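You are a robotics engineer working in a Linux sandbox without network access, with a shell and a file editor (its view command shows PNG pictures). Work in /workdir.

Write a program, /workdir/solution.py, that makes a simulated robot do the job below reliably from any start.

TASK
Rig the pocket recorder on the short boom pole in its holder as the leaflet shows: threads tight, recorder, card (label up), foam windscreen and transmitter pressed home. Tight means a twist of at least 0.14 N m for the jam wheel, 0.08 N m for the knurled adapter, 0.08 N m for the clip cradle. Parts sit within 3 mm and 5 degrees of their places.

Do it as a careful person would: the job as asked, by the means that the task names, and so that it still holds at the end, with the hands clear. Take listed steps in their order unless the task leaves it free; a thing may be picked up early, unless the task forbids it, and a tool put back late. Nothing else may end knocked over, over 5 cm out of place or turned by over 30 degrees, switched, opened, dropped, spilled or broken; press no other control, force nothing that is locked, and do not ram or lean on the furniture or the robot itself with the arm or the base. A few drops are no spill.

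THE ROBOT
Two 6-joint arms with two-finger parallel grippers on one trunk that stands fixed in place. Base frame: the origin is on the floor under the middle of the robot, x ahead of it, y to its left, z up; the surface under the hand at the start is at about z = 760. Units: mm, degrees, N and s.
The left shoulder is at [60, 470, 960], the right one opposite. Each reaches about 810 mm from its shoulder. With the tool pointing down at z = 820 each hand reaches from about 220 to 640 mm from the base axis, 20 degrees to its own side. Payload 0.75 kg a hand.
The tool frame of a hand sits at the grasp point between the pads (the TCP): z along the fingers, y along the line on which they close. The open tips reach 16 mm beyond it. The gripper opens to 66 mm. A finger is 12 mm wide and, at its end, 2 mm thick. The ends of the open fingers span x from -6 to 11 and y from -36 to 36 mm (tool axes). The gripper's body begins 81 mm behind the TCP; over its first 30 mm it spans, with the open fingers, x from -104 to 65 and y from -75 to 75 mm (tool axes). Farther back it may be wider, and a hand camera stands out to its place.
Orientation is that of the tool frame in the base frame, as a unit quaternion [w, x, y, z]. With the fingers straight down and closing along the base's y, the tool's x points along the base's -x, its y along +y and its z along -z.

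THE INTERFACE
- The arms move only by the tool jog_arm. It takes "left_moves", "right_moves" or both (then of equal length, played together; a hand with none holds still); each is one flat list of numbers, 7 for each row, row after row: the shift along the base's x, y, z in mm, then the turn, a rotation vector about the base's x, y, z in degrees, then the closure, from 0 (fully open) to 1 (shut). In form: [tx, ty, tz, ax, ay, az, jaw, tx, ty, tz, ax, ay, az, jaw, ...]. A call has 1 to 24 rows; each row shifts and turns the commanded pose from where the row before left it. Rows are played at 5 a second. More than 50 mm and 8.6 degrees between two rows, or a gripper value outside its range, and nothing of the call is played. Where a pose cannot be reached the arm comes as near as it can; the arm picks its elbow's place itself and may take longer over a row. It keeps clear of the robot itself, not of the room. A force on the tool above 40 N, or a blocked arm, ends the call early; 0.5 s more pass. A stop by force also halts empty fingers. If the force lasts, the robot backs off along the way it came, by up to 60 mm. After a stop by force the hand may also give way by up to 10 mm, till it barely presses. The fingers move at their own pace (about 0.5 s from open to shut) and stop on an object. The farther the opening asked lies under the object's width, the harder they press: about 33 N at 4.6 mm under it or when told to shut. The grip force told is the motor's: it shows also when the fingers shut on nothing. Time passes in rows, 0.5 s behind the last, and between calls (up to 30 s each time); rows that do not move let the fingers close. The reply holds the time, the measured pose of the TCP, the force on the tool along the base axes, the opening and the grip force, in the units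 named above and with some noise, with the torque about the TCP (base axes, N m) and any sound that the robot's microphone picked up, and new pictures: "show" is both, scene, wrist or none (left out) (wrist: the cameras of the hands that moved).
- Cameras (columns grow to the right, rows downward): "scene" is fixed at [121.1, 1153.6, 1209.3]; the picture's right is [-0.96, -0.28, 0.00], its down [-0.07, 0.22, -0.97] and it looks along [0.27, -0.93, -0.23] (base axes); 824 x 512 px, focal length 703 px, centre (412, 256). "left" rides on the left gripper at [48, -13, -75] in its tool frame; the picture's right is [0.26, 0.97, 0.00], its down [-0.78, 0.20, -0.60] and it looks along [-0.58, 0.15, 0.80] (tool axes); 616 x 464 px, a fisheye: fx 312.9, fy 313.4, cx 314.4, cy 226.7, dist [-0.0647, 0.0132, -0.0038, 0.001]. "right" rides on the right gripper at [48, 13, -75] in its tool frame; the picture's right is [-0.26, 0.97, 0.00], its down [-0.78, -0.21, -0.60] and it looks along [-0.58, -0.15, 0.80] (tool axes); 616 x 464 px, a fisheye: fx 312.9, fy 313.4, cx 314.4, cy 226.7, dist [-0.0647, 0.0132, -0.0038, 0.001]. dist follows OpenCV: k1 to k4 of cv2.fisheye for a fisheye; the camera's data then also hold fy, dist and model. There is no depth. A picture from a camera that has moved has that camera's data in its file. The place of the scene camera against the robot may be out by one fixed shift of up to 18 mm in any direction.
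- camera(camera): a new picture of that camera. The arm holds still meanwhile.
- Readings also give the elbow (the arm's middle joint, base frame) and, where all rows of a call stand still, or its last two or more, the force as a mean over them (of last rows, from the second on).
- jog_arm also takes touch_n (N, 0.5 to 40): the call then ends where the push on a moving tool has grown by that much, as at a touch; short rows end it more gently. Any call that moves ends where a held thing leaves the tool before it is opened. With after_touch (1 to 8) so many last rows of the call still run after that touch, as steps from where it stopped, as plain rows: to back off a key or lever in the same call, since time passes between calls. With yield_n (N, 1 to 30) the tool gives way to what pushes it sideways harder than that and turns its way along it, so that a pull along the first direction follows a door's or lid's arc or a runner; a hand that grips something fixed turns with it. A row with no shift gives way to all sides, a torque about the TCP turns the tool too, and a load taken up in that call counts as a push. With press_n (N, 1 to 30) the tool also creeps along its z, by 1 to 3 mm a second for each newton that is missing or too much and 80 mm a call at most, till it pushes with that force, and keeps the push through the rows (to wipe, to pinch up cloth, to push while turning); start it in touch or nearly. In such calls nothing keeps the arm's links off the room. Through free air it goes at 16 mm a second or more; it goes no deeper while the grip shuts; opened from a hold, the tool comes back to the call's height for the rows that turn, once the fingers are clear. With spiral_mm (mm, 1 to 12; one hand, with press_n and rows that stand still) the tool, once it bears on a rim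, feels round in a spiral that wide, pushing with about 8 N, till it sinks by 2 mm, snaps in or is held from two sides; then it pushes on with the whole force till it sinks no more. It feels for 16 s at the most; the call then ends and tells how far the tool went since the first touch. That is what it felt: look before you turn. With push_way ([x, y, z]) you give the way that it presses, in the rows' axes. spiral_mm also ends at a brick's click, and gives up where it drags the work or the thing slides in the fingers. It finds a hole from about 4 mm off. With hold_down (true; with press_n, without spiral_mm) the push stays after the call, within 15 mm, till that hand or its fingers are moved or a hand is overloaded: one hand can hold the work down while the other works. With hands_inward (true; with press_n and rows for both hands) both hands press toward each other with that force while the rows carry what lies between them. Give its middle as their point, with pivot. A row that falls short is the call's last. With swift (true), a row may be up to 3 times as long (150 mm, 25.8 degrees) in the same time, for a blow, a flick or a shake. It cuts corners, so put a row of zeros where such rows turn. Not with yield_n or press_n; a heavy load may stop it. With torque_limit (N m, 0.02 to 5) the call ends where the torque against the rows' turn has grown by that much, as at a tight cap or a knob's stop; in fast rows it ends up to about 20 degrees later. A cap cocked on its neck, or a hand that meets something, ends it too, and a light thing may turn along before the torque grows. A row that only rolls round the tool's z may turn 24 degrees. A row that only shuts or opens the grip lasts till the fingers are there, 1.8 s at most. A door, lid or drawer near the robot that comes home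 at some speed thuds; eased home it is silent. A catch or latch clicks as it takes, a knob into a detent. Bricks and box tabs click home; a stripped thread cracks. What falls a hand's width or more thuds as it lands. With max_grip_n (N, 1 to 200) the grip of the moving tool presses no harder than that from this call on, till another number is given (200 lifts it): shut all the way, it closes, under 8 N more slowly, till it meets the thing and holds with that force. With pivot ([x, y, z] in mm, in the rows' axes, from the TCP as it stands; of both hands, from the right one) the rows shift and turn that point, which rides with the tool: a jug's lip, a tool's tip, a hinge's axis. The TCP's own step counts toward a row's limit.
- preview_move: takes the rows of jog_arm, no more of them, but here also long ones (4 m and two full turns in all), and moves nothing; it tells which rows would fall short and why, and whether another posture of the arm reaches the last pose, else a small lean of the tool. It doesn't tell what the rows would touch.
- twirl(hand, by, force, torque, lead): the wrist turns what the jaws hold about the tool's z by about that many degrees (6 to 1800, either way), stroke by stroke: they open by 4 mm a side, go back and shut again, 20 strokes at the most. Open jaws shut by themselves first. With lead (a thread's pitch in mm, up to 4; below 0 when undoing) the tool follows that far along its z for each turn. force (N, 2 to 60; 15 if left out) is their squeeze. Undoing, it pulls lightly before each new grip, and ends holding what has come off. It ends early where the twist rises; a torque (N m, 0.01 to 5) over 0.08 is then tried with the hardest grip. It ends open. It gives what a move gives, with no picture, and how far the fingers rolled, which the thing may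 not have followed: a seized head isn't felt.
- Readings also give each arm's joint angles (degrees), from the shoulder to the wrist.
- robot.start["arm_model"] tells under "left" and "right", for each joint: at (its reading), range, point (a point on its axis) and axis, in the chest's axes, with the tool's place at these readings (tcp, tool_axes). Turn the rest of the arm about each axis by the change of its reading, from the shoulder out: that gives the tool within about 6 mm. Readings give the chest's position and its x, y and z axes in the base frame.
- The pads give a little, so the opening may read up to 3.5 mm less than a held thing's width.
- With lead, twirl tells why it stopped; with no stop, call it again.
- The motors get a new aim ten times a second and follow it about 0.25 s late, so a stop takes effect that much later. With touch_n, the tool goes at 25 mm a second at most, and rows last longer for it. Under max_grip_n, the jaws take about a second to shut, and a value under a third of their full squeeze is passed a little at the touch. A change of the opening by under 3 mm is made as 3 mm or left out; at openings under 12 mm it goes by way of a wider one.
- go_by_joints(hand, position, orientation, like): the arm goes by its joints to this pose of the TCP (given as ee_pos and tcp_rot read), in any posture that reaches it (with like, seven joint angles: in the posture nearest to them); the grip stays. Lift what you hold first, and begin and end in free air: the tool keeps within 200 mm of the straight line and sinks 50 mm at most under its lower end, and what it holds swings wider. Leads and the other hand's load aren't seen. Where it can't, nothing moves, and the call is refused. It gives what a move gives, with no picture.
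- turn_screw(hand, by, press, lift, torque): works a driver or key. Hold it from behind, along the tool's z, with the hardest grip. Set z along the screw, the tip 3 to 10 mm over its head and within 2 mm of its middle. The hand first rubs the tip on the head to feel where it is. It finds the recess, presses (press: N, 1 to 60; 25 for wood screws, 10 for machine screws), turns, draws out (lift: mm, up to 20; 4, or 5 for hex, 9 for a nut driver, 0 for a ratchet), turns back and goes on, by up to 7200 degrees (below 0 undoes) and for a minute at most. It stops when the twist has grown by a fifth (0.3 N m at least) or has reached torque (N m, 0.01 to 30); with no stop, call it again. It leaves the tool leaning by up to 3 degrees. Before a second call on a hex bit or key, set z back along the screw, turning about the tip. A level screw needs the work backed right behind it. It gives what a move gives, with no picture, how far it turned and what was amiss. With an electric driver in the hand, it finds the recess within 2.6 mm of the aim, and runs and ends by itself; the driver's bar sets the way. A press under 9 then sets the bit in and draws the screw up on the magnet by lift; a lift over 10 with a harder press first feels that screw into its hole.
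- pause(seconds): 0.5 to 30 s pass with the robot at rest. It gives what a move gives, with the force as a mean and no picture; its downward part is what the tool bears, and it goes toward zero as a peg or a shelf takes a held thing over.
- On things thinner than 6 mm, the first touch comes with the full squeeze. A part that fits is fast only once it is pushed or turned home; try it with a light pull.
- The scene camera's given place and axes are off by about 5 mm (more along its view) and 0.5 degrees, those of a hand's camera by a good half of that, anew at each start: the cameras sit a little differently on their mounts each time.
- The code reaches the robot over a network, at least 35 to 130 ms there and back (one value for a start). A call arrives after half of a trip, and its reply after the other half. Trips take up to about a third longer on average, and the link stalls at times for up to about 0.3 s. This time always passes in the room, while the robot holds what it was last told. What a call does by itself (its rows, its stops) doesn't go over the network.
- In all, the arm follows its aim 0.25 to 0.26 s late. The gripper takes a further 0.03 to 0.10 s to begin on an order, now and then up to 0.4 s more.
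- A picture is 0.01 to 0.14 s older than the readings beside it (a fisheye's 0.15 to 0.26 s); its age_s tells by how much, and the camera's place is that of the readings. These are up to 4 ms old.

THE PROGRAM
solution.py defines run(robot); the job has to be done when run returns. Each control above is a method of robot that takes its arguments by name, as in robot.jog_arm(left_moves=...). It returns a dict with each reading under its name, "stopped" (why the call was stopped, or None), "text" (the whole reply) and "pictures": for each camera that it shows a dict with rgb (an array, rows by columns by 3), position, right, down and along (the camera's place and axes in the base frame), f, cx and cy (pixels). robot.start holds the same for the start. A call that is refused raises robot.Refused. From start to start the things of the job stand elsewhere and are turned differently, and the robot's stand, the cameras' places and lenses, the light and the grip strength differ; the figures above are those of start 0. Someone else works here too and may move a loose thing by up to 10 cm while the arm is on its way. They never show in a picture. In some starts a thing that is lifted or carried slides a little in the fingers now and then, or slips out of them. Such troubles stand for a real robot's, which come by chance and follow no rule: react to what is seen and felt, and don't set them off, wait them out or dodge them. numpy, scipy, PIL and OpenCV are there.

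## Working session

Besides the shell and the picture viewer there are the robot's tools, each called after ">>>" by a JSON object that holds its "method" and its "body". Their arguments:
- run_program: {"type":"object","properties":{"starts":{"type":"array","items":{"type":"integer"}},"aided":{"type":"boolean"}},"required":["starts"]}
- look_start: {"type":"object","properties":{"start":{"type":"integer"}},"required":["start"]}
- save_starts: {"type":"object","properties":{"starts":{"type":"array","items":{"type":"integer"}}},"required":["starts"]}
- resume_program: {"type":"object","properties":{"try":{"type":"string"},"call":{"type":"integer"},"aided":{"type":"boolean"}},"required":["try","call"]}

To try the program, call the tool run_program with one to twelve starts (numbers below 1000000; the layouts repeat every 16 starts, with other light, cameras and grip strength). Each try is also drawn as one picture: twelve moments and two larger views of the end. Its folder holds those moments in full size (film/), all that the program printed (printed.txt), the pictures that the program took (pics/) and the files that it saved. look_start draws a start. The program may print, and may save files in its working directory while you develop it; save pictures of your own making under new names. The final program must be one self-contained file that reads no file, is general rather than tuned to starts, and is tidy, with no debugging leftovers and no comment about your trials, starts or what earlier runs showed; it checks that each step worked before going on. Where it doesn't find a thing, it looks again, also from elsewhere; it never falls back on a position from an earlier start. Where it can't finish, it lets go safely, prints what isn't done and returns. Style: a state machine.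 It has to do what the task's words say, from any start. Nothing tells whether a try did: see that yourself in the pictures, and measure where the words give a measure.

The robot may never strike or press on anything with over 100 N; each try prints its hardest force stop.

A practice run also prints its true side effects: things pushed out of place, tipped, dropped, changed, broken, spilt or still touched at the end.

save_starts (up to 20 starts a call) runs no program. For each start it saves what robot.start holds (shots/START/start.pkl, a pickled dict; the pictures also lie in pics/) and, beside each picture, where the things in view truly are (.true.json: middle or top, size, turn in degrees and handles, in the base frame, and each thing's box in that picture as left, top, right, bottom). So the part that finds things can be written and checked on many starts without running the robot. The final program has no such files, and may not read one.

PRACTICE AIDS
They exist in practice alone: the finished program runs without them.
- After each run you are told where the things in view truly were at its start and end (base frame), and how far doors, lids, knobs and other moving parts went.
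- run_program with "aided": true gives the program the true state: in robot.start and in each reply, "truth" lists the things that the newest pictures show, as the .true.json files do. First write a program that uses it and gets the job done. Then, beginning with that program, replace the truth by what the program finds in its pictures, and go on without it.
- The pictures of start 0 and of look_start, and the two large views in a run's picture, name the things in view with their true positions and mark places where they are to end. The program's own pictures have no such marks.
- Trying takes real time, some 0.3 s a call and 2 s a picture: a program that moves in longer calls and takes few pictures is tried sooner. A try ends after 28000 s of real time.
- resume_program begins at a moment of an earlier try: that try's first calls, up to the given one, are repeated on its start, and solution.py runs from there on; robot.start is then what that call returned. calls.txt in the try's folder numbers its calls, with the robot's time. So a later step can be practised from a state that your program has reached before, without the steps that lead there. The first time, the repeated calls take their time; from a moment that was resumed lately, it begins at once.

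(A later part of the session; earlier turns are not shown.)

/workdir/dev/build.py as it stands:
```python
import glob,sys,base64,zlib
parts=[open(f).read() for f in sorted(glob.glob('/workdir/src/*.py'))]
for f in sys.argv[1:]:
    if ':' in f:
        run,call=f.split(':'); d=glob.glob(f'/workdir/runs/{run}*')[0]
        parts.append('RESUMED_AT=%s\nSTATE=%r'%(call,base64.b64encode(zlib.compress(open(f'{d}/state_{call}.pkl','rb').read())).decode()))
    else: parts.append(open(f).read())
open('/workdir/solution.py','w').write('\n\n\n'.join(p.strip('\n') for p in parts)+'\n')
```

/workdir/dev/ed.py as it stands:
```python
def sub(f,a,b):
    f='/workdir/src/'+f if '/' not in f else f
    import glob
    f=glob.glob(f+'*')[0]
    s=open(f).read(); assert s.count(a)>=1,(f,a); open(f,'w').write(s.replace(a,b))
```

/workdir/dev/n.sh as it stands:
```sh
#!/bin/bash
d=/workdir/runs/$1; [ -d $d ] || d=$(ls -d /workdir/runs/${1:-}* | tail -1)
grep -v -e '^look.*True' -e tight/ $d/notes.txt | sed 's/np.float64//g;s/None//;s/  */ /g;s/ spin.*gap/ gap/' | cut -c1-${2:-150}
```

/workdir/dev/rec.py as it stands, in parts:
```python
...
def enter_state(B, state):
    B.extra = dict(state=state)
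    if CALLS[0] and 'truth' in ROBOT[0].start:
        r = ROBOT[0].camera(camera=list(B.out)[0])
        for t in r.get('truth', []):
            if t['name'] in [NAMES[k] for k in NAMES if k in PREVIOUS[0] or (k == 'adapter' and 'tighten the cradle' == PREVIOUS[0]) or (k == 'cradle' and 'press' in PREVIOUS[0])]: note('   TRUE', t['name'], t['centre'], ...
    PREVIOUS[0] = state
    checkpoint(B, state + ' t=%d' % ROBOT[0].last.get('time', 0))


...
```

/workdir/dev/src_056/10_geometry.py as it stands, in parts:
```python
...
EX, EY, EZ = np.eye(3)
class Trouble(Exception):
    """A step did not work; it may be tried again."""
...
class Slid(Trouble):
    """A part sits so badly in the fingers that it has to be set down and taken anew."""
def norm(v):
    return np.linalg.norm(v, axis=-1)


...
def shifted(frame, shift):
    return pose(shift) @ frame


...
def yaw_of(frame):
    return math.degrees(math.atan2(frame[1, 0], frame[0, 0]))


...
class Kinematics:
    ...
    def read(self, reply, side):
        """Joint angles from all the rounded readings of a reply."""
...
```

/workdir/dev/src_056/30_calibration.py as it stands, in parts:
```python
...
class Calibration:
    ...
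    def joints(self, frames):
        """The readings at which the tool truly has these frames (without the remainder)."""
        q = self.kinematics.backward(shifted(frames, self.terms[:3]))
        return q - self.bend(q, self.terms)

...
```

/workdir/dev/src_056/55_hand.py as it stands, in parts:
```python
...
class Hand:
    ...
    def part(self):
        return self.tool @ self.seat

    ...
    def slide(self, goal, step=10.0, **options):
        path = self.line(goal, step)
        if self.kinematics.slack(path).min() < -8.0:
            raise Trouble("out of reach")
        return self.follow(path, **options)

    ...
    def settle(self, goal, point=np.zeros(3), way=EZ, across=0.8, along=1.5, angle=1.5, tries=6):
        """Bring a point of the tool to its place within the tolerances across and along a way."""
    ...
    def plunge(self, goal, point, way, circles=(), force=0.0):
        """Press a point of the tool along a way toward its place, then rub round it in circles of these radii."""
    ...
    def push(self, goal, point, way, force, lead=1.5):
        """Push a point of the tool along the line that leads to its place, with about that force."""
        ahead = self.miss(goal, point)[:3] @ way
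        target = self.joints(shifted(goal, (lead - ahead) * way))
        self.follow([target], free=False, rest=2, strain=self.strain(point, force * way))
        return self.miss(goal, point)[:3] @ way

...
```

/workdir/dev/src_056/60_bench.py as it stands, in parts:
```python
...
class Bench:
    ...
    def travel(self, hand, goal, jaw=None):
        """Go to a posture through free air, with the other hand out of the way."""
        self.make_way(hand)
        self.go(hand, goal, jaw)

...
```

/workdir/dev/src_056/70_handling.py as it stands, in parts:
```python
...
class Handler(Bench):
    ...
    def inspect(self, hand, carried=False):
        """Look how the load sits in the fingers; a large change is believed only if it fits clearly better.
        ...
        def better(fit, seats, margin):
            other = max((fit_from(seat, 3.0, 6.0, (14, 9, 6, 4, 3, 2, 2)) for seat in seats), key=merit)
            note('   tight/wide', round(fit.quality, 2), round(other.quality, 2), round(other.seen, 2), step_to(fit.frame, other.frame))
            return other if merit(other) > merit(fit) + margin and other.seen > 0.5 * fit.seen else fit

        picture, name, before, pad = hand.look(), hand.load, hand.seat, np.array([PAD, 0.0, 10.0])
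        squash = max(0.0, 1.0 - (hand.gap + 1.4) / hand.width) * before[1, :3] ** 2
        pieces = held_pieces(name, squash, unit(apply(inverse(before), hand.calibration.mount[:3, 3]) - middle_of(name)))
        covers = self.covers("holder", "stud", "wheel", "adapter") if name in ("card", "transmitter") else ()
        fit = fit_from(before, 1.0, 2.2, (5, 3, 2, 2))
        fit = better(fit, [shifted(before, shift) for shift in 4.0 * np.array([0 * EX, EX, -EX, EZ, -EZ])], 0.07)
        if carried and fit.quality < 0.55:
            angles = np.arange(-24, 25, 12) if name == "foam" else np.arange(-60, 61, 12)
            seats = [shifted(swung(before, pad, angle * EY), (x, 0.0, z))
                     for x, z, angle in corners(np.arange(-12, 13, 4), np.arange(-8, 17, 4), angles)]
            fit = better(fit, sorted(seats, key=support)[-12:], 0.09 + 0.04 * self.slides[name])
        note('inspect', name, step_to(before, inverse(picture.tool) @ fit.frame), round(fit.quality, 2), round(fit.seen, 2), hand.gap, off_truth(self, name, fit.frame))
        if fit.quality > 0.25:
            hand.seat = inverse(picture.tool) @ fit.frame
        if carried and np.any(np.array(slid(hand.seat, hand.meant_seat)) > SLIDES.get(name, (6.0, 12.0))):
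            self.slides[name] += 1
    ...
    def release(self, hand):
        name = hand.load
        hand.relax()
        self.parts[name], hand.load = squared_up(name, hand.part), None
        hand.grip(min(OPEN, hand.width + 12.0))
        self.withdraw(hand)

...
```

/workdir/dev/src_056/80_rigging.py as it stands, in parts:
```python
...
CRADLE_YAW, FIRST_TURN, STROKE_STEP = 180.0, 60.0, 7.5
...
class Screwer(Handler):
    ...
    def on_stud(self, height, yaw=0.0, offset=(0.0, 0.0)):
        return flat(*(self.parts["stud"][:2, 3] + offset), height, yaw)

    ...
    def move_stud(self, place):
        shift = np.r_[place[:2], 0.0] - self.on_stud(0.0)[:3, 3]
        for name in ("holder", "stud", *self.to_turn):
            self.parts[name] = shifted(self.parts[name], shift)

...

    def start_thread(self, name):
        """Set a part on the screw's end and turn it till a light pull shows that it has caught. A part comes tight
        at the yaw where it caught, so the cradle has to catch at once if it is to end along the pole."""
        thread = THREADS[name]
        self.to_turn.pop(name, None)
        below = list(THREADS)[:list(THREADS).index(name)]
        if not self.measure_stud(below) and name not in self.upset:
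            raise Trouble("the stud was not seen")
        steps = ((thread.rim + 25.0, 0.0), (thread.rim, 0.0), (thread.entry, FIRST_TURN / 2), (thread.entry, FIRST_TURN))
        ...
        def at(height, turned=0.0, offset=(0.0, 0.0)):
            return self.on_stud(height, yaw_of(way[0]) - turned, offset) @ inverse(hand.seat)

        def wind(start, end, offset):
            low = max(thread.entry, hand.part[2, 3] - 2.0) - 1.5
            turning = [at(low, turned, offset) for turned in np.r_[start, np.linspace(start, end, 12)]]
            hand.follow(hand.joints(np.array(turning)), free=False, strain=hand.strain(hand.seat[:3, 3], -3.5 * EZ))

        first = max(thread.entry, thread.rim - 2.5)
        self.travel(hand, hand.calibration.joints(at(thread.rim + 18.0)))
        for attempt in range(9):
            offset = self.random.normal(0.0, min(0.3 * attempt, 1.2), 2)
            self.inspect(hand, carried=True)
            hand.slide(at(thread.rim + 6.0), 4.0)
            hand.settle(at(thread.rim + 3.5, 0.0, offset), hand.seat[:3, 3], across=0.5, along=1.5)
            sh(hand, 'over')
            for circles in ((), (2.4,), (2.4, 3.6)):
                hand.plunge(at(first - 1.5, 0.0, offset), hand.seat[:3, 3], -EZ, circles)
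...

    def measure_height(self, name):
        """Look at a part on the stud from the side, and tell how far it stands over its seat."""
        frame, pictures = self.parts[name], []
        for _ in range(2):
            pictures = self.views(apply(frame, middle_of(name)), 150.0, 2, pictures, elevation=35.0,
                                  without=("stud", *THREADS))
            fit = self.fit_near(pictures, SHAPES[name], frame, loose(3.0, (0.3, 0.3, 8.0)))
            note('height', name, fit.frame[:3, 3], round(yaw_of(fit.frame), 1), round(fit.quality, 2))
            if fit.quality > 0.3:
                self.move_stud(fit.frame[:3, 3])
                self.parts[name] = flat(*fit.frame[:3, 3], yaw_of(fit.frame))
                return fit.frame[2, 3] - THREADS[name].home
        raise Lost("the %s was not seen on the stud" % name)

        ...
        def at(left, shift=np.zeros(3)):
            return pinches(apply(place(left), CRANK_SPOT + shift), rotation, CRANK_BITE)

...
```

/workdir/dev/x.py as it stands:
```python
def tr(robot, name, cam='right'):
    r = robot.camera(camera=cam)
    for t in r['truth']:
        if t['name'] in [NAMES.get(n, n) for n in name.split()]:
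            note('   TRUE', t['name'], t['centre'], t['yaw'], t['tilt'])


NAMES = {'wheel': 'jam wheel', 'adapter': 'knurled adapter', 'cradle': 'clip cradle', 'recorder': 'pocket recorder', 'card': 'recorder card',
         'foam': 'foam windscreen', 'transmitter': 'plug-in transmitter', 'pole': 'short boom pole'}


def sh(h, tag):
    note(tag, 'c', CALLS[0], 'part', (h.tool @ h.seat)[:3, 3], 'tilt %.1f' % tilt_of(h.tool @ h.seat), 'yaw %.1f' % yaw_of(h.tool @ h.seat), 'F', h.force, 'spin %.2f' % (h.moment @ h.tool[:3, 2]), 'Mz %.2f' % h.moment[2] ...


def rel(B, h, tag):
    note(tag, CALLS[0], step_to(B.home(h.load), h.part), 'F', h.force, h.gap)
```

```bash
cd /workdir/dev; cat > e.py <<'E'
from ed import sub
sub('70','''        fit = better(fit, [shifted(before, shift) for shift in 4.0 * np.array([0 * EX, EX, -EX, EZ, -EZ])], 0.07)
''','''        fit = better(fit, [shifted(before, shift) for shift in 4.0 * np.array([0 * EX, EX, -EX, EZ, -EZ])],
                     0.2 if name == "adapter" else 0.07)
''')
s=open('/workdir/src/80_rigging.py').read()
a=s.index("        first = max(thread.entry, thread.rim - 2.5)\n"); b=s.index("    def measure_height(")
new='''        def find_screw(offset):
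            for circles in ((), (2.4,), (2.4, 3.6)):
                hand.plunge(at(first - 1.5, 0.0, offset), hand.seat[:3, 3], -EZ, circles)
                self.inspect(hand)
                sh(hand, 'plunged')
                if hand.part[2, 3] < (first + 1.0 if circles else thread.rim - 2.5):
                    break
            return hand.part[:2, 3] - self.parts["stud"][:2, 3]

        def sink(offset):
            for _ in range(4 * (first > thread.entry)):
                hand.push(at(thread.entry, 0.0, offset), hand.seat[:3, 3], -EZ, 1.0, lead=3.0)
                sh(hand, 'sunk')
                if hand.part[2, 3] < thread.entry + 1.0:
                    break
            for _ in range(2):
                hand.push(at(thread.entry, 0.0, offset), hand.seat[:3, 3], -EZ, 4.0)
                sh(hand, 'seated')

        first, misses = max(thread.entry, thread.rim - 2.5), 0
        self.travel(hand, hand.calibration.joints(at(thread.rim + 18.0)))
        for attempt in range(9):
            offset = self.random.normal(0.0, min(0.3 * attempt, 1.2), 2)
            self.inspect(hand, carried=True)
            hand.slide(at(thread.rim + 6.0), 4.0)
            hand.settle(at(thread.rim + 3.5, 0.0, offset), hand.seat[:3, 3], across=0.5, along=1.5)
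            sh(hand, 'over')
            offset = find_screw(offset)
            on_screw = hand.part[2, 3] < thread.rim + min(0.3 + 0.6 * attempt, 2.0) and norm(offset) < 4.0
            misses = 0 if on_screw else misses + 1
            if on_screw:
                sink(offset)
                trial = 10.0 if name == "cradle" and attempt < 7 else FIRST_TURN
                wind(0.0, trial, offset)
                sh(hand, 'turned')
                if self.stands_pull(hand, thread.entry + 3.5):
                    wind(trial, FIRST_TURN, offset)
                    self.move_stud(self.on_stud(0.0, 0.0, 0.5 * offset)[:3, 3])
                    self.to_turn[name] = 360.0 * (thread.entry - thread.home) / thread.pitch - FIRST_TURN
                    self.release(hand)
                    self.parts[name] = self.on_stud(thread.entry, yaw_of(self.parts[name]))
                    return
            hand.slide(shifted(hand.tool, (thread.rim + 10.0 - hand.part[2, 3]) * EZ), 4.0)
            hand.slide(at(thread.rim + 12.0))
            if misses == 4:
                raise Slid("the %s does not find the screw" % name)
        raise Trouble("the %s did not catch its thread" % name)

'''
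s=s[:a]+new+s[b:]
s=s.replace('''    def start_thread(self, name):''','''    def stands_pull(self, hand, highest):
        """Pull the load upward, harder if that decides nothing. True if it stays down, but for what the arm gives."""
        low = hand.part[2, 3]
        for pull in (7.0, 11.0):
            hand.plunge(shifted(hand.tool, pull * EZ), hand.seat[:3, 3], EZ)
            height = hand.part[2, 3]
            self.inspect(hand)
            height = min(height, hand.part[2, 3])
            sh(hand, 'pulled')
            if hand.force[2] < -4.5 or height > low + 2.5:
                break
        return height < min(low + np.clip(-0.3 * hand.force[2], 0.0, 2.0) + 1.0, highest)

    def start_thread(self, name):''')
open('/workdir/src/80_rigging.py','w').write(s)
E
python e.py; python final.py; ./n.sh 056_start96 200 | awk '/CHECKPOINT.*press the transmitter/{p=1} p' | head -70
```

```text
undefined set()
2759 lines; longest 125 ; over 125: 0
CHECKPOINT 1116 press the transmitter home t=0
press 1.5 1117 7.7 [-1.1 -0. -0.3] F [-12.3 14.3 1.1] 18.9
press 2.5 1118 7.6 [-1.1 -0. -0.4] F [-0.8 5.4 2.3] 18.9
press 3.5 1119 6.8 [-1.2 -0. 0.1] F [7.3 1.4 4.2] 18.9
press 3.5 1120 6.8 [-1.3 -0. -0.2] F [-12.5 14.4 0.9] 18.9
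press 4.5 1121 6.6 [-1.3 -0. -0.2] F [-4.7 11.2 2.8] 18.9
touch right [0. 1. 0.] [ 0. 0. -1.] 4.699829942256429
look 146 call 1129 right False [ 0.1 0.2 0.1 0. -0. 0. ]
refit foam [-2.3 -1.4 -0.1 0.9 -2. 0.4] 0.55 0.87 TRUTH [-0.4 0.7 -0.6] tilt 90/90
touched [-0.1 1.8 -0.6 0.3 0.1 -0. ] [-3.6 -3.8 0.8]
touched [ 0.3 1.8 -0.5 0.3 0.1 -0.1] [ 1.9 -1.9 -0.9]
touch left [ 0.3 -1. 0. ] [ 0. -0. -1.] 4.654563316722512
look 147 call 1137 left False [ 0.1 -0.1 0.1 -0. -0. 0. ]
refit transmitter [ 0.8 0.4 -0.3 2.4 -1.3 -0.3] 0.79 1.0 TRUTH [-0.9 2.5 -0. ] tilt 92/91
touched [ 0.1 -3.5 0.1 -0.3 0.1 -1. ] [ 0.5 -1.2 -1.6]
touched [ 0.4 -3.2 -0. -0.3 0.1 -0.9] [ 1.1 -0.5 0. ]
between 1144 4.5 [-0.3 1.7 -1. ] [-2.6 -2.9 2. ] [ 2.3 -0. -0.3] [-6.5 9.3 2.8]
between 1146 7.0 [-0.3 2. -0.6] [-4.2 -5. 1.2] [ 0.1 0.5 -0.3] [-8.2 14.5 4. ]
between 1148 9.5 [-0.2 2.2 -0.3] [-2.5 -8.4 0.9] [-0.5 0.7 -0.2] [-4.9 17.1 1.1]
between 1150 12.0 [-0.2 2.3 -0.4] [ -1.3 -11.2 -0.4] [-0.7 0.9 -0.2] [-0.2 15.4 0.1]
between 1152 14.5 [-0.4 2.3 -0.6] [ -0.9 -14.3 -0.5] [-0.8 0.8 -0.1] [ 0. 18.1 -0.9]
between 1154 16.9 [-0.3 2.3 -0.7] [ -2.6 -16.4 0.7] [-0.6 1.7 -0.5] [-7.4 24.8 1.4]
recorder [ 0. -1.1 0.6 -0.3 -0.1 -0. ] 179.7 0.7 stack [75.3 -0.3] 0.59
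fit transmitter [-0.8 -1.2 5.3 0.5 -0.2 0.9] 0.69
TROUBLE 1176 press the transmitter home the transmitter is not home 
 TRUE clip cradle [539.0, -98.0, 902.0] 180.0 0
 TRUE plug-in transmitter [539.0, -36.0, 922.0] 179.0 91
CHECKPOINT 1181 set in the transmitter t=0
 TRUE plug-in transmitter [539.0, -36.0, 922.0] 179.0 91
CHECKPOINT 1182 press the transmitter home t=0
recorder [-0.7 -1.5 0.5 -0.1 0.4 0. ] 179.3 0.64 stack [75.4 -0.6] 0.68
fit transmitter [0.3 0. 5.6 1. 0.1 0.4] 0.73
touch right [0. 1. 0.] [ 0. 0. -1.] 4.699873086311198
look 156 call 1198 right False [ 0.5 0.1 -0. 0. -0.1 -0. ]
refit foam [ 1.2 -0.7 -0.2 -0.4 1.7 -0.2] 0.56 0.79 TRUTH [-0.9 0.5 -0.6] tilt 89/90
touched [ 1.2 1.8 0.3 0.4 -0.1 0.2] [-0.2 0.1 1.3]
touched [ 0.6 1.6 -0.7 0.2 0.1 0.3] [-0.6 -1.4 -0.7]
touch left [ 0.3 -1. 0. ] [ 0. -0. -1.] 4.643788447390431
look 157 call 1206 left False [ 0.1 -0.1 -0. -0. 0. 0. ]
refit transmitter [ 0.9 0.3 0.3 1.5 -0.1 0. ] 0.82 1.0 TRUTH [-0.4 1.3 1.3] tilt 92/91
touched [-0.4 -4.5 0.3 -1.8 -0.5 1.1] [-0.5 1.1 0.5]
touched [ 0.8 -3.5 -0. -1.8 -0.6 1.3] [-1. 0.1 1.3]
between 1212 4.5 [ 0.2 1.5 -0.5] [-5.9 -2.3 2.4] [ 1.4 -1.3 0.9] [3.7 2.7 2.5]
between 1214 7.0 [0.4 1.8 0.2] [ 4.1 -4.6 0.8] [-0.3 -0.8 -0.2] [-8.4 14.9 3.8]
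between 1216 9.5 [0.4 2. 0.2] [-3.2 -8.8 0.6] [-1.1 -0.7 -0.9] [-4. 13.9 2.2]
between 1218 12.0 [0.1 2. 0.1] [ 1.8 -10.7 -0.2] [-0.9 -0.6 -0.5] [ 0. 14.3 2. ]
between 1220 14.5 [-0. 2. 0.] [ 2.7 -14.4 -0.9] [-0.9 -0.5 -0.5] [ 5.9 13.7 -2. ]
 call 1222 jog_arm ['heard: snap']
between 1222 16.5 [ 0.3 1.9 -0.1] [ -4.8 -14.6 0.9] [ 3.8 4.3 -0.4] [ 2.3 16. 0.3]
recorder [-0.3 -1.3 -0. -0.3 0.1 0. ] 179.8 0.74 stack [75.4 0.4] 0.61
fit transmitter [-0. 1.1 -0.7 1.4 -1. -0.7] 0.87
 TRUE clip cradle [539.0, -98.0, 902.0] 180.0 0
 TRUE plug-in transmitter [540.0, -41.0, 922.0] 179.0 90
CHECKPOINT 1245 leave the rig tight t=0
crank right lean 35 left 40.27517454687603
crank 1251 40 13.7 2.0 1.7 -3.1 [-2.5 -3.8 1. ]
crank 1254 7 6.9 2.0 -5.0 0.7 [-7.6 -7. 0.4]
crank 1255 0 4.5 2.0 -7.9 0.9 [-10.8 -4.7 -0.9]
crank 1256 -5 0.7 2.0 -7.8 1.3 [-17.5 -11.8 1.9]
crank 1257 -6 -0.1 4.5 -7.7 1.2 [-7.7 0.3 1.4]
crank 1258 -5 0.1 7.0 -7.6 1.2 [-13.3 -1.6 -0.8]
crank 1259 -6 0.1 9.5 -7.6 1.2 [-14.1 -1.5 -1.1]
recorder [-0.4 -1. 0.4 -0.2 0.2 0. ] 179.6 0.73 stack [76.1 0.1] 0.65
```

```bash
cd /workdir/dev; python - <<'E'
import glob,re,collections
for r in sorted(glob.glob('/workdir/runs/04[5-9]_start*')+glob.glob('/workdir/runs/05[0-6]_start*'),key=lambda r:int(r.split('start')[1])%16):
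    try: L=open(r+'/notes.txt').read().split('\n')
    except: continue
    out=[];last=None;snap=False
    for l in L:
        if l.startswith('between'): last=(l.split()[2],snap); 
        elif 'heard: snap' in l: snap=True; continue
        elif last: out.append(last[0]+('s' if last[1] else ' NO')); last=None
        if not l.startswith('between') or True: snap=False
    if out: print(int(r.split('start')[1])%16,r.split('/')[-1][:3],r.split('start')[1],*out,end=' | ')
E
```

```text
0 049 32 14.5s | 0 053 64 14.5s | 0 056 96 16.9 NO 16.5s | 0 052 48 14.5s | 1 045 17 12.0s | 1 052 49 14.5s | 1 053 65 12.0s | 1 055 81 12.0s | 1 056 97 12.0s | 1 053 49 14.5s | 2 045 18 12.0s | 2 056 98 14.5s | 2 055 82 12.0s | 2 052 50 12.0s | 2 053 50 12.0s | 3 045 19 14.5s | 3 053 67 14.5s | 3 052 51 12.0s | 3 055 83 14.5s | 4 045 20 12.0s | 4 053 52 12.0s | 4 054 68 14.5s | 4 055 84 12.0s | 4 052 52 14.5 NO 14.5s | 5 045 21 12.0s | 5 052 53 14.5s | 5 054 69 14.5s | 5 055 85 14.5s | 6 045 22 14.5s | 6 054 70 12.0s | 6 055 86 14.5s | 6 052 54 17.0s | 7 045 23 12.0s | 7 056 87 17.0s | 7 052 55 12.0s | 7 054 71 12.0s | 8 045 24 19.0 NO 12.0s | 8 052 56 14.5s | 8 056 88 14.5s | 8 055 72 14.5s | 9 049 41 17.0s | 9 052 57 12.0s | 9 056 89 17.0s | 9 054 73 14.5s | 10 049 42 14.5s | 10 053 58 14.5s | 10 054 74 14.5s | 10 056 90 14.5s | 11 049 43 14.5s | 11 054 75 17.0s | 11 056 91 14.5s | 11 053 59 14.5s | 12 049 44 14.5s | 12 053 60 17.0s | 12 056 92 14.5s | 12 055 76 14.5s | 13 049 45 14.5s | 13 053 61 12.0s | 13 056 93 14.5s | 13 055 77 14.5s | 14 049 46 14.4s | 14 053 62 12.0s | 14 056 94 12.0s | 14 055 78 12.0s | 15 049 47 12.0s | 15 056 95 12.0s | 15 053 63 19.5s | 15 055 79 12.0s | 
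```

```bash
cd /workdir/dev; sed -i "s/checkpoint(B, state + ' t=%d' % ROBOT\[0\].last.get('time', 0))/checkpoint(B, state)/" rec.py; python build.py rec.py x.py; python -c "
import ast;ast.parse(open('/workdir/solution.py').read())"
```

```text
(no output)
```

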